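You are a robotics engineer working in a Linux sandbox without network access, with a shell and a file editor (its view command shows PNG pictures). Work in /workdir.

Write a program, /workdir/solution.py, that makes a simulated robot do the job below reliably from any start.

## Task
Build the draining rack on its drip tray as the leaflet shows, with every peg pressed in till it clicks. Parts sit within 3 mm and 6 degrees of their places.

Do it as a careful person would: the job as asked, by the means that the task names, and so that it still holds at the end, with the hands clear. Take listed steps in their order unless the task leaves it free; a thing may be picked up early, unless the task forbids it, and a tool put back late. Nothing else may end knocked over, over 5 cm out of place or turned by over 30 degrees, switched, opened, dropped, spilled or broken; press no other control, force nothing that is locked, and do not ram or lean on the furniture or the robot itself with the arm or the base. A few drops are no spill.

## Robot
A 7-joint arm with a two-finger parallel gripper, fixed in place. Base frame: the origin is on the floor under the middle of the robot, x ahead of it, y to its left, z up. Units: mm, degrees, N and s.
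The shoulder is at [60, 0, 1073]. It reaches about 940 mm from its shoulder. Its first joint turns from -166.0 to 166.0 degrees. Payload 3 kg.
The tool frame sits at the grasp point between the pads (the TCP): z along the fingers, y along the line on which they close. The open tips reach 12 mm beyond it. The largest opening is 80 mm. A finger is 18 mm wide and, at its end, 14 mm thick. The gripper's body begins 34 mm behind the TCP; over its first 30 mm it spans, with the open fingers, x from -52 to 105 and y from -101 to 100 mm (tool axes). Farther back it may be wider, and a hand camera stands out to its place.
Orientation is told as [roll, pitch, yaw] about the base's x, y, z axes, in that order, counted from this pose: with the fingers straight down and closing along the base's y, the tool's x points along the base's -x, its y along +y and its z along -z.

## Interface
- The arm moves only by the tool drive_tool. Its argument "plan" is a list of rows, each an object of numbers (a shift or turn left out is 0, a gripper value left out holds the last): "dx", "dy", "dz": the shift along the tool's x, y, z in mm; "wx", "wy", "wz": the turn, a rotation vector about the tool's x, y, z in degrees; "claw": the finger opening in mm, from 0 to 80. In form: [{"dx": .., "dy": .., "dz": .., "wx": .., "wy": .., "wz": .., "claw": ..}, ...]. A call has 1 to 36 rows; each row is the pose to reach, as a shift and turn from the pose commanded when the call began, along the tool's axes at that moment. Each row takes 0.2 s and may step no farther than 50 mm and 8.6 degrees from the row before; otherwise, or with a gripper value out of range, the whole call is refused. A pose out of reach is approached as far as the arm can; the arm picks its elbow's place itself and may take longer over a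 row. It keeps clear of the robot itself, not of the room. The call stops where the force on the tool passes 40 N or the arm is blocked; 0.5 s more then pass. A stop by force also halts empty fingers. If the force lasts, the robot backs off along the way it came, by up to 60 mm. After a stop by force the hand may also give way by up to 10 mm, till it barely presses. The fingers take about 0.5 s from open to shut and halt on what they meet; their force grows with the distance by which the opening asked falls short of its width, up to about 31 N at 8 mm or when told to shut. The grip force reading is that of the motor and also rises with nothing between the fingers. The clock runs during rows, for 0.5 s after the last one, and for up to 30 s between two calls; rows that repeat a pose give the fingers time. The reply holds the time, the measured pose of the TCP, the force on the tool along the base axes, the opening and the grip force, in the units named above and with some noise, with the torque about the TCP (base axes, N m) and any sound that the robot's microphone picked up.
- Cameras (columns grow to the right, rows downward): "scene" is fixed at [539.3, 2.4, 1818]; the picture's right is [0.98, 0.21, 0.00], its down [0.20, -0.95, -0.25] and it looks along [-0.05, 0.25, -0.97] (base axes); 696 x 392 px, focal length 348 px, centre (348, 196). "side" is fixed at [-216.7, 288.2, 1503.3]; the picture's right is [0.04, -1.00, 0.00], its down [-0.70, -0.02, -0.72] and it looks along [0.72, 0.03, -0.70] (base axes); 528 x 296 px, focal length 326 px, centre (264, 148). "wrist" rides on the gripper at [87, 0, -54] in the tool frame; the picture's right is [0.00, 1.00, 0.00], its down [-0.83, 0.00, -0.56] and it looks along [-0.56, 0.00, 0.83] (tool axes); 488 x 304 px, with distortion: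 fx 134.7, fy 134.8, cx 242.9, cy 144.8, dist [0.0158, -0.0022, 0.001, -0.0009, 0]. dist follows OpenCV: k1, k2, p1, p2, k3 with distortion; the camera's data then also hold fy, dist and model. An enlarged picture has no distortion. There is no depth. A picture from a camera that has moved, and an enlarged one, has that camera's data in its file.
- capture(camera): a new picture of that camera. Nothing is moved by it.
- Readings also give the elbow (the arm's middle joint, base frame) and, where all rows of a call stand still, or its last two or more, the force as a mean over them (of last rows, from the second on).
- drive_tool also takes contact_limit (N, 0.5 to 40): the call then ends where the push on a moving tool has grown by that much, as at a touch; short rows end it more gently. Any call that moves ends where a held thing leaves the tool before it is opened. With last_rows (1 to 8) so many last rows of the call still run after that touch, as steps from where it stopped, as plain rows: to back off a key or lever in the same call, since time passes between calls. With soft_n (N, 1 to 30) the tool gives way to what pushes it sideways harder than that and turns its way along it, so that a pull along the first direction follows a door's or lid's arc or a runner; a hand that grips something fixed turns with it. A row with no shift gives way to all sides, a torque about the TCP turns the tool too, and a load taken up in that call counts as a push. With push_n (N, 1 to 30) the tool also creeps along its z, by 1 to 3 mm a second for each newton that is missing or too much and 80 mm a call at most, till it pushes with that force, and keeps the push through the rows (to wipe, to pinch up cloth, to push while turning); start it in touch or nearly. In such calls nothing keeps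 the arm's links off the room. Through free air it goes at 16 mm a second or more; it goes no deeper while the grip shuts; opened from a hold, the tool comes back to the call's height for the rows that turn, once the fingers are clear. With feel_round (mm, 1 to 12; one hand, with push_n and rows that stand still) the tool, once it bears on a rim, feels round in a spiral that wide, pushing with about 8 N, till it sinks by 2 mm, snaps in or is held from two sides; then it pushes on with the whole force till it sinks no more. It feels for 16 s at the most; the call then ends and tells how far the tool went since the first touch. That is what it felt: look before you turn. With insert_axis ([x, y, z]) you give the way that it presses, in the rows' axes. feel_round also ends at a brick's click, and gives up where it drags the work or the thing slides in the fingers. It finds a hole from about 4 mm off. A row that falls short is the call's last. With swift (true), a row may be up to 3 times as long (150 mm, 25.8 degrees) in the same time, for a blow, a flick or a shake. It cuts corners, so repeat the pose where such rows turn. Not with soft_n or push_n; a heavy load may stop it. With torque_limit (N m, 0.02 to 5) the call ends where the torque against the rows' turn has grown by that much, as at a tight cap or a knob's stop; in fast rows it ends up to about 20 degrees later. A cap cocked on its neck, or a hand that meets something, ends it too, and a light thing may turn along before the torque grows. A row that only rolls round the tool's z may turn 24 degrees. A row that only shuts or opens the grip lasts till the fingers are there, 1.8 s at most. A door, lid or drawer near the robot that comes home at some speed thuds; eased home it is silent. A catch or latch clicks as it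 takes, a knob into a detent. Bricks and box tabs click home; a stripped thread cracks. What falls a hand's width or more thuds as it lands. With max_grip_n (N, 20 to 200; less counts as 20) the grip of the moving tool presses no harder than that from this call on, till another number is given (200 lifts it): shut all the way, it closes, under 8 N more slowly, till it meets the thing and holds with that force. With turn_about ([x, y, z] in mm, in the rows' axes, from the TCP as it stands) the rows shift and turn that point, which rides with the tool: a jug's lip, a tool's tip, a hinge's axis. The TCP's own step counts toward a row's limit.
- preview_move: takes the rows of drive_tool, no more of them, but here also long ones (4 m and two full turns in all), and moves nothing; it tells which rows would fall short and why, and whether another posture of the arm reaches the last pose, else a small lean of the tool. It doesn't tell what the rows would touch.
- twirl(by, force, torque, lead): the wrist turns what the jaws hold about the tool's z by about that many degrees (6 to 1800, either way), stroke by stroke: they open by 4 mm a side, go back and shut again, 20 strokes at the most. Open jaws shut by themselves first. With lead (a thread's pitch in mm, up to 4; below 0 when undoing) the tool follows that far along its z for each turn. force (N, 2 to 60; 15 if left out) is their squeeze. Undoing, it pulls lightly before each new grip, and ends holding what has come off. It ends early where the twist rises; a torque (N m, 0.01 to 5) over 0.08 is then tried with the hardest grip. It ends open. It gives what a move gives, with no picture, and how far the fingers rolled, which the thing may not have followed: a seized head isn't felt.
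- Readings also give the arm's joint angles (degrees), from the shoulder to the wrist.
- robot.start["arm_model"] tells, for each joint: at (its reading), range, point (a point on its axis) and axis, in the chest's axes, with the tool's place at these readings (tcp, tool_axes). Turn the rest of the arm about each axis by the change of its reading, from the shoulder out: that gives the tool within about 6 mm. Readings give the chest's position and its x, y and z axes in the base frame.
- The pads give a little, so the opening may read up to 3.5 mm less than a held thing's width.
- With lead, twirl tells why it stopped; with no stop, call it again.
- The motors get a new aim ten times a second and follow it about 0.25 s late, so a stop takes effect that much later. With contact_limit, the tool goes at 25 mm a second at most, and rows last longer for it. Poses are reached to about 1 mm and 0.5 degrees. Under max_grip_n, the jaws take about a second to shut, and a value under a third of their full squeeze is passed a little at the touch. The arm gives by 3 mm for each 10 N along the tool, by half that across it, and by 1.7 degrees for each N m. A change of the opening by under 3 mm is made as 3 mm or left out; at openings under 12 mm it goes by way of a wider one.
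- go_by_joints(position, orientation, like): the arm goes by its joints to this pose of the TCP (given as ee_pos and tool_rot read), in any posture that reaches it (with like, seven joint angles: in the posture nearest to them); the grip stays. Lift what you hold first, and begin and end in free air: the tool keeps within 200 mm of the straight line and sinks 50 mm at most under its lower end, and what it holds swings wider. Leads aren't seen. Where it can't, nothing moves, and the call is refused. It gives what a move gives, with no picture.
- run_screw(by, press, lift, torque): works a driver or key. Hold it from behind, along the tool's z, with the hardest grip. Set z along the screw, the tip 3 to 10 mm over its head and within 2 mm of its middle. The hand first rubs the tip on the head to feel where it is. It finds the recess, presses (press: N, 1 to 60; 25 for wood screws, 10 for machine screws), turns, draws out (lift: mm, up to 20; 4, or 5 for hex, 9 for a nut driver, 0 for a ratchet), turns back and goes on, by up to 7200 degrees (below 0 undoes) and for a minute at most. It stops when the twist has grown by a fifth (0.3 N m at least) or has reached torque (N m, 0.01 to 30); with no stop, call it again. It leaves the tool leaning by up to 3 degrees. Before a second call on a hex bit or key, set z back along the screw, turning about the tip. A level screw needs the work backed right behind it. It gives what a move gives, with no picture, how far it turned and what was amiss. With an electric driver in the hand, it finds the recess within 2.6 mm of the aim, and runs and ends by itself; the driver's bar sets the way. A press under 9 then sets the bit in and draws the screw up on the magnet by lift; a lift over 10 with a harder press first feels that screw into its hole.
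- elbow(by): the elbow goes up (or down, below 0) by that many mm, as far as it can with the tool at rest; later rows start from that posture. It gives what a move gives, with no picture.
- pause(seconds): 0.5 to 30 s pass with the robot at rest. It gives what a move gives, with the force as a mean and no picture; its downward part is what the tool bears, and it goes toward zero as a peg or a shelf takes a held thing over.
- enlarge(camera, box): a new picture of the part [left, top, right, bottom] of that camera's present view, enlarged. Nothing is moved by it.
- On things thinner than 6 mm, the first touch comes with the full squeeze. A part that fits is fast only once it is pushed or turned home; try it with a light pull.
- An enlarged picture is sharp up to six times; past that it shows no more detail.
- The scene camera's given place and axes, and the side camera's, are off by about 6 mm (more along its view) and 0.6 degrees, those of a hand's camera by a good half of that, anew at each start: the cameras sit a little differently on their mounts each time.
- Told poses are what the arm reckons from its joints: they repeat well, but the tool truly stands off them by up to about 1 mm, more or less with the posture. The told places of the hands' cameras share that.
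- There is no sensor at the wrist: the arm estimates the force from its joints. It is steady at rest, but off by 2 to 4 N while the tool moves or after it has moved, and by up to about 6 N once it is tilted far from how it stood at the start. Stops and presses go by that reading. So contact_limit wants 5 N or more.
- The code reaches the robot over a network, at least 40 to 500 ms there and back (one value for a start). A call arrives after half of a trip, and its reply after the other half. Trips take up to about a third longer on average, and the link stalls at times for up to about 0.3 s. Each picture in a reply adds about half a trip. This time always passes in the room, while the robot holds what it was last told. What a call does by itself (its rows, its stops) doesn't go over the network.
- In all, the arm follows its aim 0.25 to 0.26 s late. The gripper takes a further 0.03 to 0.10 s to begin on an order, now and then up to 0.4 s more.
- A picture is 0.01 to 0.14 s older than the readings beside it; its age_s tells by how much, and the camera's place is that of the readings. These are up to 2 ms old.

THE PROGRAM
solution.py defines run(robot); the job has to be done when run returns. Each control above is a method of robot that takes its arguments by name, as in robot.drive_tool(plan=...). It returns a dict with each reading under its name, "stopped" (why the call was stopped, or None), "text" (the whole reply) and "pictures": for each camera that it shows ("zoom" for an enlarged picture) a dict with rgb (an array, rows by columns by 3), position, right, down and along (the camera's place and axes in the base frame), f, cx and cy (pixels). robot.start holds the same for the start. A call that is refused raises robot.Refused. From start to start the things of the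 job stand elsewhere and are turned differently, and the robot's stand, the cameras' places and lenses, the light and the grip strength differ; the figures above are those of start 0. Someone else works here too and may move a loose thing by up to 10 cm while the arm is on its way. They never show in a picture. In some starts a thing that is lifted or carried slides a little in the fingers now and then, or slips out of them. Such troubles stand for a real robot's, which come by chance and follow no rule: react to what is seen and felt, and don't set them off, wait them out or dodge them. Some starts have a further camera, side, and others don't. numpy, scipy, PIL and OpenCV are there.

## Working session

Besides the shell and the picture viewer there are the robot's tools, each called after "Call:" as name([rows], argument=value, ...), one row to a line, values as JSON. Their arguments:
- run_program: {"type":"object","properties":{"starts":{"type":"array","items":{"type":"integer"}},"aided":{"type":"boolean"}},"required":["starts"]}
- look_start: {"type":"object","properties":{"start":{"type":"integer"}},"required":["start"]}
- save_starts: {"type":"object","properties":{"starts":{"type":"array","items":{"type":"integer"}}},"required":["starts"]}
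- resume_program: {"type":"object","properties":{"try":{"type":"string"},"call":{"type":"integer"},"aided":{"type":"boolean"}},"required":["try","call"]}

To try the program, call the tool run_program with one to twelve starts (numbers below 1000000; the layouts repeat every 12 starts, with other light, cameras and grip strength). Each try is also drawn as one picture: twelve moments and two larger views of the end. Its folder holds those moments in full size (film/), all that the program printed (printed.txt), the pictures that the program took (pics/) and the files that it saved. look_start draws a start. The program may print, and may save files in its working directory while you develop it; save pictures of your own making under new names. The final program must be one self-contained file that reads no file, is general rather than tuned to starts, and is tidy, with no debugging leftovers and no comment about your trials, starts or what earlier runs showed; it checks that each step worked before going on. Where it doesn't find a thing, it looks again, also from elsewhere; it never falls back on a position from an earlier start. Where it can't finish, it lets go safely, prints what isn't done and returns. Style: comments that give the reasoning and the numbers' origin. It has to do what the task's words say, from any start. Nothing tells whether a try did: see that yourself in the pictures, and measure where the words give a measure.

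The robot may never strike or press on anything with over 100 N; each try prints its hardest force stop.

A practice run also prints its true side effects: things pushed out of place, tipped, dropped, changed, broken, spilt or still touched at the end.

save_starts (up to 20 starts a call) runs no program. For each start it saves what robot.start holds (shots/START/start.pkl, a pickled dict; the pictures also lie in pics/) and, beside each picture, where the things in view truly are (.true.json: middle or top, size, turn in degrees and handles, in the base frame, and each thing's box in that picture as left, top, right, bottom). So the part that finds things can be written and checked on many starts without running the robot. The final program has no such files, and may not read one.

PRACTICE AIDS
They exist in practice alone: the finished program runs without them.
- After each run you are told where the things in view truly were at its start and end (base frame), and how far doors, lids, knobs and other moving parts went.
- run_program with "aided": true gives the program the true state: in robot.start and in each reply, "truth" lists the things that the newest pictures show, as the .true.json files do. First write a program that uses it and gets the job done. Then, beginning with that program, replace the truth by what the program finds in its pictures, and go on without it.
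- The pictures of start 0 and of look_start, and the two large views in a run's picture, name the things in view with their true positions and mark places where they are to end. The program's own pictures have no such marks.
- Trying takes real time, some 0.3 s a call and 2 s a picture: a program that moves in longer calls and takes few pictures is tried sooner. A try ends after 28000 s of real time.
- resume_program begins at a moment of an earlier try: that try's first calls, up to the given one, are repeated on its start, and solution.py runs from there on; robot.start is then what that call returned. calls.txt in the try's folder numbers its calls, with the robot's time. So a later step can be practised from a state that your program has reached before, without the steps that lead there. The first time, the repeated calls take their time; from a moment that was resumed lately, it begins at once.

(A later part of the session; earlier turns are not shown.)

```bash
cd /workdir; cat src/p5_job.py
```

```text
# ------------------------------------------------------------------------------------------------ job

@dataclass(eq=False)
class Part:
    kind: Kind
    pose: np.ndarray
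    seated: bool = False
    strayed: bool = False  # it fell or was moved, so a peg may have changed ends
    blocked: bool = False  # the hand found no way to it
    doubted: bool = False  # things were jostled since it was last seen in its seat


@dataclass(eq=False)
class Seat:
    kind: Kind
    offset: np.ndarray  # the part's pose there, from the one part that carries it, else from the tray
    on: tuple = ()      # the seats of the parts that carry it
    part: Part = None   # known once it has been in there

    @property
    def filled(self):
        return self.part is not None and self.part.seated


def leaflet():
    """The seats in the order of the leaflet's steps; of the rails the one by the ring gets its pegs first."""
    bearers = [Seat(BEARER, pose((u, 0, 13), 90 * Z)) for u in (SEAT_U, -SEAT_U)]
    rails = [Seat(RAIL, pose((0, v, 25)), tuple(bearers)) for v in (NOTCH_V, -NOTCH_V)]
    pegs = [Seat(PEG, pose((u, 0, PEG_IN_RAIL)), (rail,)) for rail in rails for u in HOLES]
    pot = Seat(POT, pose((*RING, 45)))
    tall_pegs = [Seat(TALL_PEG, pose((*socket, 65))) for socket in SOCKETS]
    return [*bearers, *rails, *pegs, pot, Seat(DIVIDER, DIVIDER_IN_POT, (pot,)), *tall_pegs]


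class Job:
    BENCH_Z = 750  # about the height of the bench; the tray's own is then measured
    # An empty hand travels this high over the tray: above the tallest part, even one that was moved.
    SAFE_HEIGHT = 165
    # Shifts away from the robot, the smallest first, for a pose in free air that is too far or too near.
    DETOURS = np.array(sorted(range(-400, 201, 20), key=abs))

    def __init__(self, robot):
        self.robot, self.arm = robot, Arm(robot)
        self.camera = Camera()
        self.lens = robot.start["pictures"]["wrist"]
        self.eye = inv(self.arm.pose) @ View(self.lens, self.camera).told  # in the tool's frame
        self.tray, self.parts, self.seats = None, [], leaflet()
        self.load = None      # the held part and its pose in the tool's frame
        self.jostled = False  # whether the loose tray may have been pushed since it was last measured
        self.mirages = []     # where a search has looked in vain: such places come last in the next one
        self.rng = np.random.default_rng(0)

    def others(self, part):
        return [other for other in self.parts if other is not part]

    def room(self, without=None):
        return HeightMap(self.tray, self.others(without))

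    def on_tray(self, part):
        u, v, _ = apply(inv(self.tray) @ part.pose, part.kind.shape.skin(8)).T
        return HeightMap.within(u, v, TRAY_AREA, 10).any()

    def carrier(self, seat):
        """The shape and the measured pose, made level, of what a seat is reckoned from."""
        if len(seat.on) != 1:
            return FITTINGS, self.tray
        part = seat.on[0].part
        return part.kind.shape, pose(part.pose[:3, 3], turn_of(part.pose)[2] * Z)

    def target(self, seat):
        return self.carrier(seat)[1] @ seat.offset

    def in_holder(self, kind):
        """The poses in which pegs of this kind stand in their holder, whose holes go down to the board."""
        rows = HOLDER_PLATE_V if kind is PEG else [HOLDER_TALL_V]
        return [self.tray @ pose((u, v, BOARD_Z - kind.shape.lowest(UPRIGHT))) for v in rows for u in HOLDER_U]

    # ---- moving and looking

    def travel(self, goal, claw=None):
        """Up, across and down, over all that is known."""
        arm, height = self.arm, 0
        if self.tray is not None:
            openings = np.linspace(arm.width, arm.width if claw is None else claw, 3)
            points = [HAND.skin(12), *both_fingers(FINGER.skin(7), openings)]
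            if self.load:
                points.append(apply(self.load[1], self.load[0].kind.shape.skin(8)))
            way = np.vstack([arm.aim[None], arm.path(goal, 12, 3)])
            touching = way[:, 2, 3] - self.room(self.load and self.load[0]).clearance(way, np.vstack(points), 20)
            if self.load and self.carry(way, touching):
                return
            height = max(touching.max() + 15, 0 if self.load else self.tray[2, 3] + self.SAFE_HEIGHT)
        (*rise, top), (*descent, over) = self.climb(arm.aim, height), self.climb(goal, height)
        for via in (*rise, top)[1:]:
            arm.go(via)
        arm.go(over, claw)
        for via in descent[::-1]:
            arm.go(via)

    def carry(self, way, touching):
        """Carries a part along a way, no higher than need be: one that slips from high up bounces off the table.

        touching is the height at which it would touch something, for each pose. False: that is out of reach.
        """
        heights = np.minimum(touching + MOST_SLIDE + 3, touching.max() + 15)
        heights[[0, -1]] = np.maximum(heights[[0, -1]], way[[0, -1], 2, 3])
        steps = np.arange(len(way))
        heights = (heights - 12 * abs(steps - steps[:, None])).max(1)  # ramps, no steeper than about 45 degrees
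        poses = raised(way, heights - way[:, 2, 3])
        if np.isinf(self.arm.solve(poses)[1]).any():
            return False
        self.arm.go(poses[0])
        self.arm.follow(poses[1 + len(poses) % 2::2])
        self.arm.go(way[-1])
        return True

    def climb(self, T, height):
        """The way from T straight up to this height. If that is out of reach, it bends after 100 mm."""
        if height < T[2, 3] + 1:
            return [T]
        top = raised(T, height - T[2, 3])
        if height < T[2, 3] + 100 or np.isfinite(self.arm.solve(top[None])[1][0]):
            return [T, top]
        outward = about(Z, self.arm.bearing(top[:3, 3]))[:3, 0]
        return [T, raised(T, 100), self.arm.eased(pose(np.outer(self.DETOURS, outward)) @ top)]

    def shoot(self, points=None, zoom=4):
        """A wrist picture from where the hand is: of all that it sees, or closed in on these points."""
        size = np.array(self.lens["rgb"].shape[1::-1])
        middle, share = size / 2, 1
        if points is not None:
            seen = apply(inv(self.arm.pose @ self.eye), points)
            pixels = (self.lens["cx"], self.lens["cy"]) + self.lens["f"] * seen[:, :2] / np.maximum(seen[:, 2:], 10)
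            low, high = np.clip(pixels.min(0) - 14, 0, size), np.clip(pixels.max(0) + 14, 0, size)
            share = np.clip(np.max((high - low) / size), 1 / zoom, 1)
            middle = np.clip((low + high) / 2, share * size / 2, size - share * size / 2)
        box = np.r_[middle - share * size / 2, middle + share * size / 2]
        reply = self.arm.listen(self.robot.enlarge(camera="wrist", box=[int(round(edge)) for edge in box]))
        return View(reply["pictures"]["zoom"], self.camera, self.arm.pose, self.arm.width)

    def hover(self, point, height, ahead=0, aside=0, yaw=0, lean=0, claw=80):
        """Takes the hand over a point, the camera on the robot's side; or as near to that as it can."""
        bearing = self.arm.bearing(point)
        shifts = self.DETOURS
        offsets = np.c_[ahead + shifts, np.full(len(shifts), aside), height + np.maximum(-shifts, 0) / 3]
        poses = pose(point, bearing * Z) @ pose(offsets, yaw * Z) @ about(Y, -lean) @ DOWN
        if self.tray is not None:
            short = self.tray[2, 3] + self.SAFE_HEIGHT - poses[:, 2, 3]
            poses = self.over_all(raised(poses, np.maximum(short, 0)), claw)
        self.travel(self.arm.eased(poses), claw)
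        self.arm.square_up()

    def over_all(self, poses, opening):
        """The poses, raised where need be so that the hand stays 30 mm clear of all that is known."""
        hand = np.vstack([HAND.skin(12), both_fingers(FINGER.skin(7), opening)])
        return raised(poses, np.maximum(30 - self.room().clearance(poses, hand, 30), 0))

    def look(self, part, T, yaw=0):
        """Two close views, 110 mm apart, of a part that is thought to be at T."""
        corners = apply(T, np.vstack(part.kind.shape.pieces))
        top = np.r_[T[:2, 3], corners[:, 2].max()]
        offsets = corners - top
        radii = norm(offsets[:, :2], axis=1)
        facing = about(Z, self.arm.bearing(top))[:3, :3]
        # Views from along a lying part would tell little of its height: they are taken across it.
        across = np.cross(Z, offsets[radii.argmax()]) / radii.max() if radii.max() > 35 else facing[:, 1]
        nearer = 1 if (self.arm.pose[:3, 3] - top) @ across > 0 else -1
        views = []
        for side in (nearer, -nearer):
            ahead, aside, _ = 55 * side * across @ facing
            self.hover(top, 85 + 0.7 * radii.max(), ahead, aside, yaw)
            views.append(self.shoot(corners))
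            views[-1].cover(self.others(part))
        return views

    # ---- finding things

    def find_tray(self):
        """Finds the tray from the ceiling, then from above it, and calibrates the wrist camera on it."""
        arm, middle = self.arm, np.array([[np.mean(TRAY_AREA[0]), 0, 0]])
        for swivel in (0, -70, 70):  # the arm may hide too much: then it swings aside
            if swivel:
                aside = about(Z, arm.bearing(arm.pose[:3, 3]) + swivel)
                self.travel(pose(arm.shoulder) @ aside @ pose((400, 0, 50)) @ DOWN)
            size = self.robot.start["pictures"]["scene"]["rgb"].shape
            view = View(self.robot.enlarge(camera="scene", box=[0, 0, size[1], size[0]])["pictures"]["zoom"], Camera())
            axis = view.pose[:3, 2]
            centre = view.pose[:3, 3] + axis * (self.BENCH_Z - view.pose[2, 3]) / axis[2]
            likeness, rough = match_tray(view, centre, 600, 8, (330, 130), range(0, 360, 5), [self.BENCH_Z])
            if likeness < 0.45:
                continue
            centre = apply(rough, middle)[0]
            self.hover(centre, 300, ahead=-40)
            wide = self.shoot()
            yaws = turn_of(rough)[2] + np.add.outer((0, 180), range(-8, 9, 2)).ravel()
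            likeness, tray = match_tray(wide, centre, 130, 3, (40, 40), yaws, self.BENCH_Z + np.arange(-48, 49, 8))
            if likeness < 0.65:
                continue
            self.tray = tray
            # Views from different distances, sides and leans tell the camera's errors from the tray's place.
            centre, corners = apply(tray, middle)[0], apply(tray, np.vstack(FITTINGS.pieces))
            views, pad_views = [self.shoot(corners)], []
            for height, ahead, yaw, lean in ((200, -70, 0, 25), (200, -20, 80, 0), (200, -20, -80, 0),
                                             (180, 30, 0, -22)):
                self.hover(centre, height, ahead, yaw=yaw, lean=lean)
                views.append(self.shoot(corners))
            for opening in (30, 70):  # leaning back, the camera has the white tray behind the pads
                self.hover(tray[:3, 3], 130, ahead=-45, lean=-22, claw=opening)
                pad_views.append(self.shoot(apply(arm.pose, both_fingers(FINGER.skin(7), opening))))
            self.camera.white = tray_white(views, tray)
            self.tray, match = calibrate(views, pad_views, tray)
            if match.support > 0.7:
                arm.bench = self.tray
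                return
            self.tray, self.camera.mount = None, pose()
        raise Trouble("the tray was not found")

    def track_tray(self):
        """Measures the tray anew if it may have been pushed. What sits on it has gone along."""
        if not self.jostled:
            return
        corners, views = apply(self.tray, np.vstack(FITTINGS.pieces)), []
        for aside in (-50, 50):
            self.hover(corners.mean(0), 200, -20, aside)
            views.append(self.shoot(corners))
            views[-1].cover(self.parts)
        tray, match = fit_pose(views, FITTINGS, self.tray, np.diag((5.0, 5, 0.3, 0, 0, 2)), (10, 8, 6, 4, 2.5, 1.5))
        move, self.jostled = tray @ inv(self.tray), False
        for part in self.parts:
            part.doubted = True
        # Two views are good to about 1 mm, so a smaller change is no news.
        if match.support > 0.6 and norm((apply(move, corners) - corners)[:, :2], axis=1).max() > 1.5:
            move[2, 3] = 0
            self.tray = move @ self.tray
            for part in self.parts:
                if part.seated:
                    part.pose = move @ part.pose

    def survey(self, spots, yaw=0, height=290):
        """Wide views from high over these places in the tray's frame."""
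        views = []
        for spot in apply(self.tray, np.array(spots, float)):
            self.hover(spot, height, ahead=-50, yaw=yaw)
            views.append(self.shoot(apply(pose(spot, self.arm.bearing(spot) * Z),
                                          block((-200, 230), (-280, 280), (0,)))))
        return views

    def survey_bench(self, again=False):
        along = np.arange(-420, 600, 190) + 95 * again
        if norm(self.arm.pose[:3, 3] - apply(self.tray, 600 * X[None])) < 600:
            along = along[::-1]
        return self.survey([(u, 40 if again else -30, 0) for u in along], yaw=40 * again)

    def confirm(self, part, guess):
        """Looks closely where the part may be, and takes its pose from that if it is there."""
        room, views = self.room(part), self.look(part, guess)
        for pot in self.others(part):
            if part.kind is DIVIDER and pot.kind is POT and norm((pot.pose - guess)[:2, 3]) < 30:
                shape, T, match = measure_seated(views, DIVIDER, pot.pose @ DIVIDER_IN_POT)
                if is_there(views, shape, T, match):
                    part.pose = T
                    return True
        T, match = measure(views, part.kind, guess, room)
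        if 0.55 < match.support < 0.76:  # in doubt: glare and shadows fall differently from another side
            views += self.look(part, T, yaw=60)
            T, match = max((measure(views, part.kind, start, room) for start in (guess, T)),
                           key=lambda item: item[1].quality)
        taken = any(other.kind.shape.distance(apply(inv(other.pose), T[None, :3, 3]))[0] < 2
                    for other in self.others(part) if other.kind is not POT)  # by a part that is known already
        if taken or not is_there(views, part.kind.shape, T, match):
            return False
        before, part.pose = part.pose, T
        known = before is not None and norm((T - before)[:3, 3]) < 25 and angle(T[:3, 2], before[:3, 2]) < 45
        if abs(T[2, 2]) > 0.9 and part.kind is POT:
            part.pose = T if (T[2, 2] > 0) == mouth_up(views, T) else T @ UPSIDE_DOWN
        elif part.kind in (PEG, POT) and not known and not self.tell_ends(part):
            part.pose = before
            return False
        return True

    def tell_ends(self, part):
        """Looks at both ends of a peg or pot that has fallen, from 45 degrees above, to see which is its foot.

        Gives False for what seemed to be a pot but has no dark mouth.
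< truncated lines 287-423 >
...    self.travel(raised(target @ inv(self.load[1]), height + 20))
        self.check_hold()
        tool = self.tool_for(target)
        if norm(turn_of(tool @ inv(self.arm.pose))) > 5:
            self.travel(raised(tool, height + 20))
        self.arm.settle(raised(tool, height))
        return tool

    def let_go(self, opening):
        arm, (part, in_hand) = self.arm, self.load
        if arm.push > 6:  # the arm gives by 0.3 mm for each newton, and would spring down
            arm.slide(0.3 * (arm.push - 3) * Z)
        part.pose, self.load = arm.pose @ in_hand, None
        arm.grip(opening)
        arm.slide(Planner(arm, self.room(part)).run_up(arm.pose, opening))

    def put_down(self, target):
        """Stands or lays the part on the board, lowering it till it touches."""
        self.line_up(target, 10)
        self.arm.slide(-(10 + MOST_SLIDE) * Z, 6, stride=1.2)
        self.let_go(min(80, self.arm.width + 24))

    def shove(self, part, start, shift):
        """Pushes a lying peg along with the shut fingers."""
        arm = self.arm
        self.travel(raised(start, 35), 0)
        for aside in (0, 1.5, -1.5):  # the groove in the holder is only 4 wider than the fingers
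            arm.settle(raised(start @ pose(aside * X), 25))
            if not arm.slide(-25 * Z, 8, stride=5):
                break
        else:
            raise Trouble("the fingers met something")
        self.jostled = True
        before = arm.pose
        arm.slide(shift, 10, stride=8)
        part.pose = pose((arm.pose - before)[:3, 3] - 4 * shift / norm(shift)) @ part.pose
        arm.slide(-3 * shift / norm(shift))

    def bear_down(self, tool, short, force):
        """Steps down till there is a click, a push of this force, or the tool is so far short of this pose.

        Steps of 2.5 mm add 8 N at most. They push straighter than push_n does, and unlike a stop at a
        touch, after which the hand gives way, they tell the true depth. Gives the height left over.
        """
        arm = self.arm
        for _ in range(24):
            if arm.clicked or arm.pose[2, 3] - tool[2, 3] < short or arm.push > force:
                break
            arm.slide(-2.5 * Z)
        return arm.pose[2, 3] - tool[2, 3]

    def rock(self, tool, short, pull):
        """Shifts the pressing hand a little to each side, first the way it is pulled, till it drops so far.

        That frees a peg which friction keeps hanging on its chamfer. Tells whether it dropped.
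        """
        arm, start = self.arm, self.arm.aim
        ways = about(Z, np.degrees(np.arctan2(pull[1], pull[0])) + np.array([0, 90, 180, 270]))[:, :3, 0]
        for shift in (*(1.7 * ways), np.zeros(3)):
            arm.slide(shift + (start - arm.aim)[:3, 3])
            if arm.pose[2, 3] - tool[2, 3] < short:
                return True
        return False

    def set_in(self, seat):
        """Lowers a part that fits loosely into its seat, feeling for the way in if it meets an edge."""
        arm, entry = self.arm, self.load[0].kind.entry
        for _ in range(3):
            tool = self.line_up(self.target(seat), entry + 7)
            unloaded = arm.push
            arm.slide((tool[2, 3] - MOST_SLIDE - arm.aim[2, 3]) * Z, 8, stride=5)
            proud = self.bear_down(tool, 2, unloaded + 9)
            if proud > 4:  # edges are met 7 mm or more over the seat
                self.jostled = True
                arm.drive([pose()] * 5, push_n=10, feel_round=5, insert_axis=(-arm.pose[2, :3]).tolist())
                proud = self.bear_down(tool, 2, unloaded + 9)
            if proud <= 4:
                return self.let_go(min(80, arm.width + Planner.RELEASE))
            arm.slide(max(0, entry - 15 - proud) * Z)
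        raise Trouble("it would not go in")

    def press_in(self, seat):
        """Presses the held peg into its hole; with a hand that leans too much, only stands it in there.

        Its chamfer finds the hole from 2 mm off. Feeling round would tilt it in the fingers, so after a
        miss the aim is put right by a picture. A peg that hangs on its chamfer pops in at about 10 N,
        its catch takes 15 N, and at about 23 N it slides in the fingers.
        """
        arm, (part, in_hand), target = self.arm, self.load, self.target(seat)
        entry, tool = part.kind.entry, target @ inv(in_hand)
        offset = part.kind.foot(part.pose) - part.kind.foot(target)
        if norm(offset[:2]) < 4 and offset[2] < entry - 3:  # it stands in its hole already, maybe askew
            arm.go(raised(tool, max(offset[2], 5)))
        else:
            tool = self.line_up(target, entry + 4)
        straight = angle(tool[:3, 2], -Z) < Planner.PRESS_LEAN
        for attempt in range(8):
            unloaded = arm.force
            entered = (self.bear_down(tool, 7, unloaded[2] + 12) < entry - 5.5  # the catch begins 5 short of the seat
                       or self.rock(tool, entry - 5.5, arm.force - unloaded))
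            if entered and straight:
                self.bear_down(tool, -MOST_SLIDE, unloaded[2] + 24)
            if arm.clicked:
                break
            view, match = self.check_hold()
            held = arm.pose @ self.load[1]
            proud = held[2, 3] - target[2, 3]
            on_rim, rim_match = measure_miss(view, part.kind, held, target)
            if proud < entry - 6 and (entered or match.detail > rim_match.detail + 0.05):
                if proud < 2.5 and part.strayed:
                    self.load = part, self.load[1] @ UPSIDE_DOWN
                    raise Trouble("it met no catch, so it is upside down")
                break
            self.load, self.jostled = (part, inv(arm.pose) @ on_rim), True
            aim = measure_seat(view, target, *self.carrier(seat))  # in one picture, both share its errors
            arm.slide((arm.pose[2, 3] + 4 - arm.aim[2, 3]) * Z)
            # Where pictures don't help, ever wider random tries do.
            tool = self.tool_for(pose(self.rng.normal(0, 0.3 * attempt, 3) * (1, 1, 0)) @ aim)
            arm.settle(raised(tool, entry + 4))
        else:
            raise Trouble("its hole was not found")
        self.let_go(arm.width + Planner.RELEASE)
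        if straight and not arm.clicked:
            raise Trouble("it did not click")

    def is_seated(self, part, seat):
        """Whether the part is seen in its seat, from any of three sides."""
        self.track_tray()
        part.doubted, target = False, self.target(seat)
        for yaw in (0, 60, -60):
            views = self.look(part, target, yaw)
            shape, T, match = measure_seated(views, part.kind, target)
            if is_there(views, shape, T, match) and (part.kind is not POT or mouth_up(views, T)):
                part.pose = T
                if part.kind.is_at(T, target):
                    return True
        return False

    def stays(self, part):
        """Whether a part is in its seat, as far as is known; if that is in doubt it is looked at again."""
        if part.seated and part.doubted:
            part.seated = self.is_seated(part, next(seat for seat in self.seats if seat.part is part))
        return part.seated

    def free_hand(self):
        """After trouble: puts a held part down on the nearest free spot, or else right where it is."""
        arm = self.arm
        if arm.holding:
            part, in_hand = self.load
            part.pose = arm.pose @ in_hand
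            with suppress(Trouble):
                self.put_down(Planner(arm, self.room(part)).parking(part, in_hand, arm.width))
        if arm.holding:
            with suppress(Trouble):
                arm.slide((self.tray[2, 3] + TABLE_Z - arm.pose[2, 3]) * Z, 6, stride=2)
                self.let_go(min(80, arm.width + 24))
        if self.load:  # it fell, somewhere under the hand
            part, in_hand = self.load
            T = arm.pose @ in_hand
            part.pose, self.load = raised(T, -self.room(part).lift(T, part.kind.shape.skin(8))), None

    # ---- the job

    def insert(self, part, seat):
        """Puts the held part into its seat. Tells whether it is home, and not just stood there."""
        if part.kind.clicks:
            self.press_in(seat)
            return self.arm.clicked
        self.set_in(seat)
        if not self.is_seated(part, seat):
            raise Trouble("it is not seen in its place")
        return True

    def book(self, part, seat):
        """Notes that the part is home."""
        seat.part, part.seated, self.arm.clicked = part, True, False
        if part.kind.clicks:
            part.pose = self.target(seat)
        if part.kind is PEG:  # from now on it is a piece of its rail
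            rail = seat.on[0].part
            rail.kind = RAILS[RAILS.index(rail.kind) + 1]
            self.parts.remove(part)

    def bring(self, part, seat=None, avoid=()):
        """Brings a part into its seat, or else aside, trying again after trouble. False: there is no way to."""
        failures = 0
        for _ in range(30):
            try:
                self.track_tray()
                if seat and not all(self.stays(under.part) for under in seat.on):
                    return False
                if not self.stays(part):
                    self.locate(part)
                target = seat and self.target(seat)
                if seat and part.kind.is_at(part.pose, target) and (
                        self.arm.clicked if part.kind.clicks else self.is_seated(part, seat)):
                    return True  # it went home in the very move that went wrong
                self.arm.clicked = False
                self.notice_changes(part)
                planner = Planner(self.arm, self.room(part))
                plan = planner.plan(part, target, avoid, failures)
                if plan is None:
                    stroke = planner.shove(part)
                    if stroke is None:
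                        return False
                    self.shove(part, *stroke)
                    continue
                self.take(part, plan)
                part.seated = part.blocked = False
                if not plan.final:
                    self.put_down(plan.target)
                if seat is None or plan.final and self.insert(part, seat):
                    return True
            except Trouble as trouble:
                print(f"{part.kind.name}: {trouble}")
                self.free_hand()
                self.jostled |= self.on_tray(part)
                failures += trouble.gravity
                if failures >= 10:
                    break
        raise Trouble(f"a {part.kind.name} could not be brought to its place")

    def resting_on(self, part):
        """The parts that sit loosely on this one."""
        return [seat.part for seat in self.seats
                if seat.filled and not seat.kind.clicks and any(under.part is part for under in seat.on)]

    def obstacles(self, part, target):
        """As few parts as will do that have to go for this one to get to the target, the uppermost first."""
        def feasible(gone):
            planner = Planner(self.arm, HeightMap(self.tray, [p for p in self.others(part) if p not in gone]))
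            return planner.plan(part, target) is not None or planner.shove(part) is not None

        seated = [seat.part for seat in self.seats if seat.filled and not seat.kind.clicks]
        gone = seated + [other for other in self.others(part) if not other.seated]
        if not feasible(gone):
            raise Trouble(f"there is no way to take a {part.kind.name}")
        for other in list(gone):  # what is built already is the first to be let off
            rest = [third for third in gone if third is not other]
            far = min(norm((other.pose - T)[:2, 3]) for T in (part.pose, target)) > 400
            if not any(other in self.resting_on(third) for third in rest) and (far or feasible(rest)):
                gone = rest
        return gone[::-1]

    def make_way(self, part, seat):
        """Puts aside what keeps the hand from a part; if that was built already, then the part as well."""
        target = self.target(seat)
        obstacles = self.obstacles(part, target)
        dismantled = any(other.seated for other in obstacles)
        for other in obstacles:
            if not self.resting_on(other):
                self.bring(other, avoid=(part.pose[:3, 3], target[:3, 3]))
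        if dismantled:
            self.bring(part)

    def choose(self, seat):
        """The part for a seat. One that fell on the tray comes first, as every further peg hems it in more;
        then upright ones, which leaves room to turn the others over."""
        owned = [other.part for other in self.seats]
        free = [part for part in self.parts if part.kind is seat.kind and part not in owned]
        return seat.part or min(free, key=lambda part: (not self.on_tray(part), part.blocked, part.pose[2, 2] < 0.9))

    def fill_seats(self):
        """Always goes on with the first empty seat, so what had to come off again is put back in its turn."""
        for _ in range(len(self.seats) + 20):
            seat = next((seat for seat in self.seats if not seat.filled), None)
            if seat is None:
                return
            part = self.choose(seat)
            if self.resting_on(part):
                self.bring(self.resting_on(part)[-1])
            elif self.bring(part, seat):
                self.book(part, seat)
            elif all(under.filled for under in seat.on):
                part.blocked = True
                if self.on_tray(part) or self.choose(seat).blocked:  # else its fellows go first, and make room
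                    self.make_way(part, seat)

    def inspect(self):
        """Looks once more at the parts that only their weight holds in place. Tells whether all are there."""
        for seat in self.seats:
            if seat.filled and not seat.kind.clicks:
                seat.part.seated = self.is_seated(seat.part, seat)
        return all(seat.filled for seat in self.seats)

    def build(self):
        self.find_tray()
        self.find_parts()
        for _ in range(2):
            self.fill_seats()
            if self.inspect():
                return

    def withdraw(self):
        self.free_hand()
        if self.tray is not None:
            self.hover(self.tray[:3, 3], 300, ahead=-150)

    def report(self):
        empty = Counter(seat.kind.name for seat in self.seats if not seat.filled)
        if not empty:
            return "The rack is built, and every peg has clicked."
        return "Not in place: " + ", ".join(f"{count} x {name}" for name, count in empty.items())


def run(robot):
    job = Job(robot)
    for stage in (job.build, job.withdraw):
        try:
            stage()
        except Exception as trouble:  # whatever went wrong, the hand is still freed and the outcome told
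            print(f"Stopped: {trouble}")
    print(job.report())
```

```bash
cd /workdir; sed -n 283,428p src/p5_job.py
```

```text
    def tell_ends(self, part):
        """Looks at both ends of a peg or pot that has fallen, from 45 degrees above, to see which is its foot.

        Gives False for what seemed to be a pot but has no dark mouth.
        """
        part.strayed, T = True, part.pose
        if abs(T[2, 2]) > 0.9:  # a peg that still stands is taken to be the right way up
            part.pose = T @ UPSIDE_DOWN if T[2, 2] < 0 else T
            return True
        bearing, scores = self.arm.bearing(T[:3, 3]), []
        yaw = (np.degrees(np.arctan2(T[1, 2], T[0, 2])) - bearing) % 180 - 90  # the hand's length along the part
        detours = pose(np.outer(self.DETOURS, about(Z, bearing)[:3, 0]))
        for end in (T @ UPSIDE_DOWN, T):
            above = pose(T[:3, 3] + 140 * end[:3, 2] * (1, 1, 0) + 55 * Z, (bearing + yaw) * Z) @ pose(60 * X) @ DOWN
            self.travel(self.arm.eased(self.over_all(detours @ above, 80)), 80)
            corners = part.kind.shape.pieces[0]
            view = self.shoot(apply(end, corners[corners[:, 2] > 0]), zoom=6)
            view.cover(self.others(part))
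            seen, _ = fit_pose([view], part.kind.shape, end, freedom(end, (0.7, 0.7, 0.7), (0.5, 0.5, 0)), (2, 1))
            scores.append(footness(view, seen) if part.kind is PEG else mouth_shade([view], seen))
        if scores[1] > scores[0]:
            part.pose = T @ UPSIDE_DOWN
        return part.kind is PEG or min(scores) <= MOUTH_SHADE

    def search(self, part, views, near=None):
        for view in views:
            view.cover(self.others(part))
        found = candidates(views, part.kind, self.room(part), near)
        if part.kind.clicks:  # a peg may also have rolled close beside another part, or dropped back into its holder
            found += candidates(views, part.kind, HeightMap(self.tray, []), near)
            found += [(T, contrast(views, part.kind.shape, T, T[None], 1.5)[0]) for T in self.in_holder(part.kind)
                      if all(norm((T - other.pose)[:3, 3]) > 15 for other in self.others(part))]
        if part.kind is POT and all(score < 0.6 for _, score in found):  # an open mouth scores more
            found += fallen_pots(views, self.room(part), near)
        least = 0.04 if part.kind.clicks else 0.3  # a peg is only 6 pixels wide in these views
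        likeliest = []
        for T, score in sorted(found, key=lambda item: -item[1]):
            if score > least and all(norm((T - other)[:3, 3]) > 15 for other in likeliest):
                likeliest.append(T)
        likeliest.sort(key=lambda T: sum(norm(T[:3, 3] - spot) < 20 for spot in self.mirages))
        for T in likeliest[:3]:
            if self.confirm(part, T):
                return True
            self.mirages.append(T[:3, 3])
        return False

    def locate(self, part):
        """Finds a part afresh: where it was last, then round there and all over the bench, each in two ways."""
        if self.confirm(part, part.pose):
            return
        last = part.pose[:3, 3]
        spot = apply(inv(self.tray), last[None])[0] * (1, 1, 0)
        if not (self.search(part, self.survey([spot - 80 * X, spot + 80 * X]), last)
                or self.search(part, self.survey([spot - 40 * Y, spot + 80 * Y], 60, 200), last)
                or self.search(part, self.survey_bench()) or self.search(part, self.survey_bench(again=True))):
            raise Lost("it was not found")

    def find_parts(self):
        """Pegs are looked for in their holder when their turn comes; all other parts lie anywhere."""
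        self.parts = [Part(kind, T) for kind in (PEG, TALL_PEG) for T in self.in_holder(kind)]
        missing = [POT, DIVIDER, RAIL, RAIL, BEARER, BEARER]
        for again in (False, True):
            views = self.survey_bench(again)
            for kind in list(missing):
                part = Part(kind, None)
                if self.search(part, views):
                    self.parts.append(part)
                    missing.remove(kind)
            if not missing:
                return
        raise Trouble("not found: " + ", ".join(kind.name for kind in missing))

    def notice_changes(self, part):
        """Loose parts nearby that are no longer where they were are found again, so as not to hit them."""
        view = self.shoot()
        for other in self.others(part):
            if not other.seated and not other.kind.clicks and norm((other.pose - part.pose)[:3, 3]) < 330:
                view.cover(self.others(other))
                T, match = fit_pose([view], other.kind.shape, other.pose, np.diag((2.0, 2, 0, 0, 0, 1)), (4, 3))
                if match.length > 25 and match.support < 0.45:
                    self.locate(other)

    # ---- handling

    def take(self, part, plan):
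        arm, shape, planner = self.arm, part.kind.shape, Planner(self.arm, self.room(part))
        run_up = planner.run_up(plan.pick, plan.opening)
        start = pose(run_up) @ plan.pick
        # A last look, with the finger tips clear of the part: it may have been moved meanwhile.
        above = raised(start, max(0, apply(part.pose, shape.skin(8))[:, 2].max() + 25 - start[2, 3]))
        self.travel(above, plan.opening)
        view = self.shoot(apply(part.pose, shape.skin(8)))
        view.cover(self.others(part))
        T, match = realigned([view], part.kind, *fit_pose([view], shape, part.pose, np.diag((2, 2, 0.3, 0.3, 0.3, 1))))
        if match.length > 40 and (match.support < 0.5 or norm((T - part.pose)[:3, 3]) > 4):
            raise Trouble("it is no longer where it was")
        if above[2, 3] > start[2, 3] + 1 and arm.slide((start - arm.aim)[:3, 3], 10):
            raise Trouble("the hand met something")
        arm.settle(start)
        # A thin part that lies flat needs the tips right down on the bench; that is hard, so they creep at the end.
        creep = 3 * Z * planner.rests_on_tips(plan.pick, plan.opening)
        if arm.slide(creep - run_up, 10) and norm((arm.pose - plan.pick)[:3, 3] - creep) > 3:
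            arm.slide(run_up / 2)
            raise Trouble("the fingers met something")
        if creep.any() and not arm.state["stopped"]:
            arm.slide(-2 * creep, 6, stride=1)
        if part.kind.on_rim(inv(plan.in_hand)):
            arm.slide(-1.2 * Z)  # about 4 N keep the tips from riding up on the peg
        self.jostled |= self.on_tray(part)
        arm.grip(0)
        if arm.state["stopped"]:  # tips that drag on the bench can jam
            arm.slide(1.2 * Z)
            arm.grip(0)
        if not plan.width - 3.5 < arm.width < plan.width + 2:  # the pads give by up to 3.5
            arm.grip(plan.opening)
            raise Trouble("the fingers did not close on it as they should")
        offset = (inv(arm.pose) @ plan.pick)[:3, 3] * (1, 0, 1)  # across the pads it has been centred
        arm.holding, self.load = True, (part, pose(offset) @ plan.in_hand)

    def check_hold(self):
        """Sees how the part truly sits in the fingers. Gives the view, and how well that pose matches it."""
        part, in_hand = self.load
        expected = self.arm.pose @ in_hand
        view = self.shoot(np.vstack(apply(raised(expected, (0, -MOST_SLIDE)), part.kind.shape.skin(8))))
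        view.cover()
        T, match = measure_hold(view, part.kind, expected)
        self.load = part, inv(view.tool) @ T
        return view, match

    def tool_for(self, target):
        """The tool's pose for having the held part at the target."""
        part, in_hand = self.load
        tool = target @ inv(in_hand)
        if not Planner(self.arm, self.room(part)).allows(raised(tool, 2), self.arm.width + 6):
            raise Trouble("it has slid too far in the fingers")
        return tool

    def line_up(self, target, height):
        """Carries the part to so high above a pose. Gives the tool's pose for having it there."""
        self.arm.slide(25 * Z)  # slowly out of whatever it stands in; the holder is 20 deep
        self.travel(raised(target @ inv(self.load[1]), height + 20))
        self.check_hold()
        tool = self.tool_for(target)
        if norm(turn_of(tool @ inv(self.arm.pose))) > 5:
            self.travel(raised(tool, height + 20))
        self.arm.settle(raised(tool, height))
```

```bash
cd /workdir; sed -n 250,605p src/p4_vision.py
```

```text
        seen = apply(camera @ tries, points)
        pixels = view.project(seen)
        across = normals * np.clip(gap * view.f / np.median(seen[..., 2]), 1.5, 15)
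        inner, outer = sample(view.rgb, pixels - across), sample(view.rgb, pixels + across)
        strength = np.tanh(norm((inner - outer) / ((inner + outer) / 2 + 25), axis=2) / 0.4)
        for colour in set(colours) - {None}:
            mine, like = colours == colour, view.like(colour)
            ending = sample(like, (pixels - across)[:, mine]) - sample(like, (pixels + across)[:, mine])
            strength[:, mine] = 0.3 * strength[:, mine] + 0.7 * ending
        total, count = total + every * strength.sum(1), count + every * len(points)
    return total / count


def grope(views, shape, T, steps):
    """Homes in on a pose from several steps off, by ever closer random tries. Gives it with its contrast."""
    rng = np.random.default_rng(0)
    for size in (1.5, 1.2, 1, 0.8, 0.6, 0.4, 0.25):
        moves = rng.normal(0, size, (250, len(steps))) @ steps
        scores = contrast(views, shape, T, nudged(T, moves), 3.5 * size)
        T = nudged(T, moves[np.argsort(-scores)[:8]].mean(0))
    return T, contrast(views, shape, T, T[None], 1.5)[0]


def shown(views, colour, points):
    """The colour's likeness summed over the views at these points, and how many views see each one."""
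    total = count = 0
    for view in views:
        cells, inside = view.cells(apply(inv(view.pose).astype(np.float32), points.astype(np.float32)))
        inside &= view.depths[cells] > 1e6  # what a known thing may account for is left out
        total, count = total + view.like(colour)[cells] * inside, count + inside
    return total, count


def evidence(views, kind, poses):
    """How much more of its colours the views show on the part than round it, for a stack of poses."""
    score = 0
    for colour, on, off in kind.probes:
        total, count = shown(views, colour, apply(poses, np.vstack([on, off])))
        share = (total + 0.05) / (count + 0.25)  # a point that no view sees counts as 0.2
        score = score + share[:, :len(on)].mean(1) - 0.6 * share[:, len(on):].mean(1)
    return score / len(kind.probes)


def candidates(views, kind, room, near=None):
    """Poses in which the views may show such a part, each with its contrast, less a little for being far off."""
    grid = np.mgrid[slice(*TABLE_AREA[0], 6), slice(*TABLE_AREA[1], 6), :1]
    spots = grid.reshape(3, -1).T.astype(float)
    spots[:, 2] = room.solid[room.cells(spots)]
    wanted = room.top(spots, 0) < spots[:, 2] + 35  # not on the leaflet, whose drawings look like parts
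    if near is not None:
        wanted &= norm(apply(room.tray, spots)[:, :2] - near[:2], axis=1) < 160
    colour, on, _ = kind.probes[0]
    middle, skin = pose(-on.mean(0)), spread(kind.shape.skin(3), 60)
    leaning = about(Y, (45, 60, 75, 105, 120, 135)) if kind.clicks else ()  # a peg often falls across an edge
    found = []
    for rest in (*(rest for rest, _ in kind.rests), *leaning):
        turned = rest @ middle
        places = spots - kind.shape.lowest(turned) * Z
        total, seen = shown(views, colour, apply(room.tray, places))
        share = (total / (seen + 0.5)).reshape(grid.shape[1:3])
        # No part is over 55 wide: a wider patch of its colour is furniture. Thin lines are colour fringes.
        share = cv2.morphologyEx(share, cv2.MORPH_TOPHAT, np.ones((11, 11), np.uint8))
        share = cv2.GaussianBlur(share, (0, 0), 1).ravel() * wanted
        best = np.argsort(-share)[:700]
        best = best[share[best] > 0.15]
        if not len(best):
            continue
        yaws = [0] if kind.is_round and abs(rest[2, 2]) > 0.9 else np.arange(0, 360, 7)
        poses = room.tray @ (pose(places[best, None], np.multiply.outer(yaws, Z)) @ turned).reshape(-1, 4, 4)
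        poses = raised(poses, -room.lift(poses, skin))
        scores = np.concatenate([evidence(views, kind, part) for part in np.array_split(poses, len(yaws) // 8 + 1)])
        for _ in range(4):
            if scores.max() > 0.15:
                T = poses[scores.argmax()]
                scores[norm((poses - T)[:, :3, 3], axis=1) < 30] = 0
                T, score = grope(views, kind.shape, T, looseness(kind, T, 3.5))
                if kind.clicks:  # a peg ends; an edge of the furniture, which looks much like it, goes on
                    beyond = T @ pose(np.outer((-2, 2), kind.foot(UPRIGHT)))
                    score -= contrast(views, kind.shape, T, beyond, 1.5).max()
                if -8 < room.lift(T, skin) < 8:  # it neither floats nor sinks
                    found.append((T, score - (0 if near is None else norm(T[:2, 3] - near[:2]) / 2000)))
    return found


def fallen_pots(views, room, near=None):
    """As candidates(), for a pot whose dark mouth doesn't show: a greyish patch with the pot's outline.

    The tray is grey too, and has many edges, so the best try of each tile of the bench is fitted and judged.
    """
    shape, skin = POT_BODY, spread(POT_BODY.skin(3), 100)
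    turns = [UPRIGHT, *(about(Z, np.arange(0, 180, 15)) @ LYING), *(about(Z, np.arange(0, 360, 15)) @ about(Y, 105))]
    tile, tries = np.mgrid[-21:22:7, -21:22:7, :1].reshape(3, -1).T, []

    def greyness(poses):
        total, seen = shown(views, "grey", apply(poses, skin))
        return np.minimum(1, 2.5 * total.sum(1) / (seen.sum(1) + 20))  # the rest mirrors what is round it

    for middle in np.mgrid[slice(*TABLE_AREA[0], 49), slice(*TABLE_AREA[1], 49), :1].reshape(3, -1).T:
        spots = apply(room.tray, middle + tile)
        far = near is not None and norm((spots - near)[:, :2], axis=1).min() > 200
        if far or greyness(pose(spots + 20 * Z)).max() < 0.5:
            continue
        best = []
        for turn in turns:
            poses = pose(spots) @ turn
            poses = raised(poses, -room.lift(poses, skin))
            scores = contrast(views, shape, poses[len(tile) // 2], poses, 3) * greyness(poses)
            best.append((scores.max(), poses[scores.argmax()]))
        tries += sorted(best, key=lambda item: -item[0])[:2]
    found = []
    for _, T in sorted(tries, key=lambda item: -item[0])[:80]:
        T, match = fit_pose(views, shape, T, looseness(POT, T, 3), (6, 4, 2.5, 1.5))
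        if match.length > 60 and -8 < room.lift(T, skin) < 8:
            found.append((T, (match.quality - 0.25) * greyness(T[None])[0]))
    return found


def lookalikes(kind, T):
    """Poses that look much like T: a bar rolled over, the divider's fins turned, a lying pot end for end."""
    if kind is DIVIDER:
        return T @ about(Z, (0, 30, 60))
    if kind is POT and abs(T[2, 2]) < 0.9:
        return T @ about(X, (0, 180))
    return T @ about(X, (0, 90, 180, 270)) if kind in (BEARER, RAIL) else T[None]


def laid_flat(kind, T, room):
    """The nearest pose in which the part rests flat on the table, the board or the tray's floor."""
    ups = np.array([(rest @ symmetry)[2, :3] for rest, _ in kind.rests for symmetry in kind.symmetries])
    up = T[:3, :3] @ ups[np.argmax(ups @ T[2, :3])]
    flat = nudged(T, np.r_[0, 0, 0, swing(up, Z)])
    gaps = room.tray[2, 3] + np.array([TABLE_Z, BOARD_Z, 0]) - kind.shape.lowest(flat)
    gaps = gaps[room.lift(raised(flat, gaps), kind.shape.skin(4)) < 3]  # only levels that there are at this place
    return raised(flat, gaps[abs(gaps).argmin()])


def realigned(views, kind, T, match):
    """A bar's long edges fit anywhere along it, and its holes one pitch off: so a fit is tried all along it."""
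    if not kind.is_bar or match.detail > 0.88:
        return T, match
    fits = [fit_pose(views, kind.shape, start, looseness(kind, start, 1))
            for start in T @ pose(np.outer(range(-105, 106, 7), X))]
    # A scrap of outline fits anywhere; and of two fits that are about as good, the nearer is the likelier.
    scores = [fitted.quality * (fitted.length > 0.6 * match.length) - norm((other - T)[:3, 3]) / 800
              for other, fitted in fits]
    return fits[np.argmax(scores)] if max(scores) > match.quality + 0.06 else (T, match)


def measure(views, kind, guess, room):
    """The exact pose of a loose part from close views, and how well it matches."""
    shape, skin = kind.shape, kind.shape.skin(4)
    groped, _ = grope(views, shape, guess, looseness(kind, guess, 2.5))
    fits = [fit_pose(views, shape, T, looseness(kind, T, 2)) for T in lookalikes(kind, groped)]

    def score(T, match):  # a pose that floats or sinks by more than the pictures' error is unlikely
        return match.quality - np.clip(abs(room.lift(T, skin)) - 3, 0, 8) / 40

    scores = [score(*item) for item in fits]
    # Pictures tell tilt and height least well. So a pose that rests flat wins if it fits about as well.
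    for T in (*lookalikes(kind, guess), fits[np.argmax(scores)][0]):
        flat = laid_flat(kind, T, room)
        flat, _ = grope(views, shape, flat, looseness(kind, flat, 2.5) * (1, 1, 0, 0, 0, 1))
        fits.append(fit_pose(views, shape, flat, np.diag((2, 2, 0.3, 0, 0, 2)), (2.5, 1.5, 1)))
        scores.append(score(*fits[-1]) + 0.06)
    T, match = realigned(views, kind, *fits[np.argmax(scores)])
    sunk = -room.lift(T, skin)
    return raised(T, sunk * (0 < sunk < 3)), match


def measure_seated(views, kind, target):
    """The pose of a part that is thought to be in its seat; the divider may have any turn in there."""
    shape, yaws = (DIVIDER_TOP, range(-40, 50, 10)) if kind is DIVIDER else (kind.shape, [0])
    turn = 4 if kind is DIVIDER else 1
    T, match = max((fit_pose(views, shape, start, np.diag((1.5, 1.5, 0.1, 0.4, 0.4, turn)), (2.5, 1.5, 1))
                    for start in target @ about(Z, yaws)), key=lambda item: item[1].quality)
    # Pictures tell height least well: it counts as down in its seat unless a freer fit is clearly better.
    high, high_match = fit_pose(views, shape, raised(T, 3), np.diag((1.5, 1.5, 3, 2, 2, 1)))
    return (shape, high, high_match) if high_match.support > match.support + 0.08 else (shape, T, match)


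def measure_hold(view, kind, expected):
    """The pose of a part in the fingers, where it can only slide and turn flat between the pads."""
    x, y, z = view.tool[:3, :3].T
    lever = np.cross(np.radians(y), (expected - view.tool)[:3, 3])
    slips = np.array([np.r_[x, 0, 0, 0], np.r_[z, 0, 0, 0], np.r_[lever, y]])
    play = np.array([np.r_[0.5 * y, 0, 0, 0], np.r_[0, 0, 0, 0.3 * x], np.r_[0, 0, 0, 0.3 * z],
                     np.r_[0, 0, 0, expected[:3, 2] * (kind is DIVIDER)]])
    down = -(x[2] * slips[0] + z[2] * slips[1])

    def best_of(starts, freedom):
        fits = [fit_pose([view], kind.shape, nudged(expected, start), np.vstack([freedom, play]), (3, 2, 1.5, 1))
                for start in starts]
        scores = [match.detail - start.any() * (0.05 if match.quality > 0.7 else 0.2)
                  - norm(turn_of(T @ inv(expected))) / 100 for start, (T, match) in zip(starts, fits)]
        return max(scores), fits[np.argmax(scores)]

    # Sliding straight down is by far the likeliest. One picture can be read in several ways, so a part
    # that has slid, and still more one that has turned, must fit clearly better. Pegs are too light to turn.
    score, best = best_of(np.outer(range(0, MOST_SLIDE + 1, 3), down), np.vstack([0.5 * slips, 0.7 * down]))
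    if score < 0.65 and not kind.clicks:
        others = []
        for turn in range(-66, 67, 6):  # what hangs from the very tips may swing far
            moves = np.array(list(itertools.product(range(-15, 16, 3), range(-6, 31, 3), [0]))) @ slips
            swung = view.tool @ about(Y, turn) @ inv(view.tool) @ expected
            tries = nudged(swung, moves)
            scores = contrast([view], kind.shape, tries[len(tries) // 2], tries, 2)
            others += [(scores[k], tries[k]) for k in np.argsort(-scores)[:2]]
        fits = [fit_pose([view], kind.shape, T, np.vstack([2 * slips, play]), (3, 2, 1.5, 1))
                for _, T in sorted(others, key=lambda item: -item[0])[:20]]
        other = max(fits, key=lambda item: item[1].detail * (item[1].length > 100))
        if other[1].detail > max(score + 0.15, 0.7):
            best = other
    T, match = realigned([view], kind, *best)
    if kind.is_bar:  # the pads centre it to 0.5 mm, which is better than the picture tells
        T = pose(y * (y @ (expected - T)[:3, 3])) @ T
    return T, match


def measure_miss(view, kind, held, seat):
    """The pose of a held peg that stands on the rim of its hole, and how well that matches.

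    Under the push it pivots between the pads, which from one side looks much like a slide. But the touch
    tells the foot's height, and so the foot's edge tells the turn.
    """
    rim, bottom = kind.foot(raised(seat, kind.entry))[2] - 0.5, kind.foot(UPRIGHT)
    across, foot = view.tool[:3, 1], kind.foot(held)
    motion = np.cross(np.radians(across), foot - view.tool[:3, 3])  # of the foot, for each degree
    shifts = np.arange(-11, 11.1, 0.4)  # toward the camera
    turns = shifts / norm(motion) * np.sign(motion @ (view.pose[:3, 3] - foot))
    tries = view.tool @ about(Y, turns) @ inv(view.tool) @ held
    tries = tries @ pose(np.outer(rim - apply(tries, bottom[None])[:, 0, 2], Z))
    eye = (inv(held) @ view.pose)[:3, 3]
    facing = np.arctan2(eye[1], eye[0]) + np.radians(np.arange(-50, 51, 5))
    arc = bottom + np.c_[6 * np.cos(facing), 6 * np.sin(facing), np.full(len(facing), 2.3)]  # over the chamfer
    shade = np.log(sample(view.rgb, view.project(apply(inv(view.pose) @ tries, arc))) + 10)
    steps = np.tanh(norm(shade[3:] - shade[:-3], axis=2) / 0.25).mean(1)
    # Beyond the foot lie the edges of its hole, its shadow and the rail, so the first clear one wins.
    scores = steps[4:] - 0.7 * np.maximum.accumulate(steps)[:-4] - abs(shifts[5:-2]) / 80
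    ahead = np.cross(across, Z)
    play = np.array([np.r_[across, 0, 0, 0], np.r_[0.3 * ahead, 0, 0, 0], np.r_[0, 0, 0, ahead]])
    return fit_pose([view], kind.shape, tries[5 + scores.argmax()], play, (1.5, 1))


def measure_seat(view, seat, shape, T):
    """Where this view shows a seat, by its carrier: a shape that is thought to be at T."""
    seen, match = fit_pose([view], shape, T, np.diag((1.0, 1, 0, 0, 0, 0.3)), (2.5, 1.5, 1))
    return seen @ inv(T) @ seat if match.quality > 0.6 else seat


def footness(view, T):
    """Whether the end of a plate peg at T that points to the camera is its foot (above 0) or its top.

    From the end face to the side, the shading steps twice on the chamfered foot and once on the rounded
    top. A hidden end shows no step, and gives about 0.
    """
    eye = (inv(T) @ view.pose)[:3, 3]
    radii, heights = np.transpose([(1.5, -40), *FOOT, (6, -35)])
    along = np.linspace(0, 3, 61)
    radii, heights = (np.interp(along, range(4), values) for values in (radii, heights * -np.sign(eye[2])))
    turns = np.arctan2(eye[1], eye[0]) + np.radians(np.arange(-52, 53, 3))[:, None]
    points = np.stack(np.broadcast_arrays(radii * np.cos(turns), radii * np.sin(turns), heights), -1)
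    shade = np.log(sample(view.rgb, view.project(apply(inv(view.pose) @ T, points))).mean(2) + 10)
    shade = shade.reshape(5, 7, -1).mean(1)
    steps = np.tanh(abs(shade[:, 4:] - shade[:, :-4]) / 0.08)  # samples 20 and 40 lie on the chamfer's edges
    return np.median(steps[:, 34:43].max(1) - 0.6 * steps[:, 14:29].max(1))


MOUTH_SHADE = 0.45  # the pot's mouth shows 0.15 to 0.35 of the tray's brightness, its upturned base 0.65


def mouth_shade(views, T):
    """How bright the pictures are where a pot at T has its mouth, with the tray as 1."""
    shades = []
    for view in views:
        cells, inside = view.cells(apply(inv(view.pose) @ T, POT_MOUTH.skin(4)))
        shades += list(view.rgb[cells][inside].mean(1) / view.camera.white.mean())
    return np.median(shades) if shades else MOUTH_SHADE


def mouth_up(views, T):
    """Whether a pot that stands at T, or the other way up, shows its mouth."""
    return mouth_shade(views, T if T[2, 2] > 0 else T @ UPSIDE_DOWN) <= MOUTH_SHADE


def match_tray(view, around, span, cell, margin, yaws, heights):
    """Slides a plan of the tray and its surroundings over the picture, as seen from above.

    Tries each yaw and floor height within span of the point around. Gives the likeness and the pose.
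    """
    (u0, u1), (v0, v1) = TRAY_AREA
    corner = np.array([u0 - margin[0], v0 - margin[1]])
    v, u = np.mgrid[corner[1]:v1 + margin[1]:cell, corner[0]:u1 + margin[0]:cell]
    plan = np.full(u.shape + (2,), (-0.14, -0.15), np.float32)  # redness and brightness against the tray's
    plan[HeightMap.within(u, v, BOARD_AREA)] = 0.21, -0.7
    plan[HeightMap.within(u, v, TRAY_AREA)] = 0, 0
    green = np.round((FITTINGS.skin(3)[:, :2] - corner) / cell).astype(int)
    plan[green[:, 1], green[:, 0]] = -0.4, -0.6
    plan[np.hypot(u - RING[0], v - RING[1]) < 27] = 0, 0
    logs = np.log(cv2.GaussianBlur(view.rgb, (0, 0), 1) + 4)
    channels = [logs[..., 0] - logs[..., 1], np.ascontiguousarray(logs[..., 1])]
    rows, columns = (n + 2 * int(span / cell) for n in u.shape)
    grid = np.stack([*np.mgrid[:rows, :columns][::-1], np.zeros((rows, columns))], -1) * cell
    grid[..., :2] += corner - int(span / cell) * cell
    best = (-1, None)
    for yaw, height in itertools.product(yaws, heights):
        T = pose((*around[:2], height), yaw * Z)
        pixels = view.project(apply(inv(view.pose) @ raised(T, RIM_Z), grid))
        likeness = sum(weight * cv2.matchTemplate(sample(channel, pixels), plan[..., k].copy(), cv2.TM_CCOEFF_NORMED)
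                       for k, (channel, weight) in enumerate(zip(channels, (0.7, 0.3))))
        _, peak, _, where = cv2.minMaxLoc(likeness)
        if peak > best[0]:
            best = (peak, T @ pose((*((np.array(where) - int(span / cell)) * cell), 0)))
    return best


def pad_edges(opening):
    """Two sharp edges of each black pad, on the camera's side: its tip and its back."""
    lines = both_fingers(np.array([(9, 2.5, 9.4), (9, 7.5, 9.4), (9, 9.2, 0), (9, 9.2, 8)]), opening)
    return Shape([], None, [(line, X, None) for line in lines.reshape(4, 2, 3)])


def calibrate(views, pad_views, tray):
    """Fits the tray's pose and the wrist camera's mount together; the pads tie the camera to the tool."""
    all_pads = [(view, pad_edges(view.opening)) for view in pad_views]
    camera = views[0].camera
    for pads, reaches in (([], (10, 8, 6, 4, 3)), (all_pads, (5, 3, 2, 1.5, 1, 1))):
        mount = camera.mount

        def scene(values):
            undo = inv(mount @ pose(values[:3], values[3:6]))
            trays = pose(values[10:].reshape(-1, 3)) @ nudged(tray, np.r_[values[6:9], 0, 0, values[9]])
            return ([(view, FITTINGS, undo @ inv(view.told) @ T) for view, T in zip(views, trays)]
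                    + [(view, shape, undo @ inv(view.told) @ view.tool) for view, shape in pads])

        # The mount's shift and turn, the tray's shift and yaw, and the error of the arm's pose in each view.
        match = fit(scene, (3, 3, 5, 0.5, 0.5, 0.5, 10, 10, 15, 3) + (0.5, 0.5, 0.5) * len(views), reaches)
        camera.mount = mount @ pose(match.values[:3], match.values[3:6])
        tray = nudged(tray, np.r_[match.values[6:9], 0, 0, match.values[9]])
    return tray, match


def tray_white(views, tray):
    """The colour of the bare tray, leaving out what is overexposed."""
    floor = apply(tray, np.mgrid[-60:61:6, -80:81:6, :1].reshape(3, -1).T)
    colours = []
    for view in views:
        cells, inside = view.cells(apply(inv(view.pose), floor))
        colours.append(view.rgb[cells][inside])
    colours = np.vstack(colours)
    limit = max(245, np.percentile(colours.max(1), 10))
    return np.median(colours[colours.max(1) <= limit], axis=0)


def is_there(views, shape, T, match):
    """True fits rest on edges for over 0.7 of the outline and have a contrast over 0.55; false ones far less."""
    return match.length > 25 and match.support > 0.65 and contrast(views, shape, T, T[None], 1.5)[0] > 0.3
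```

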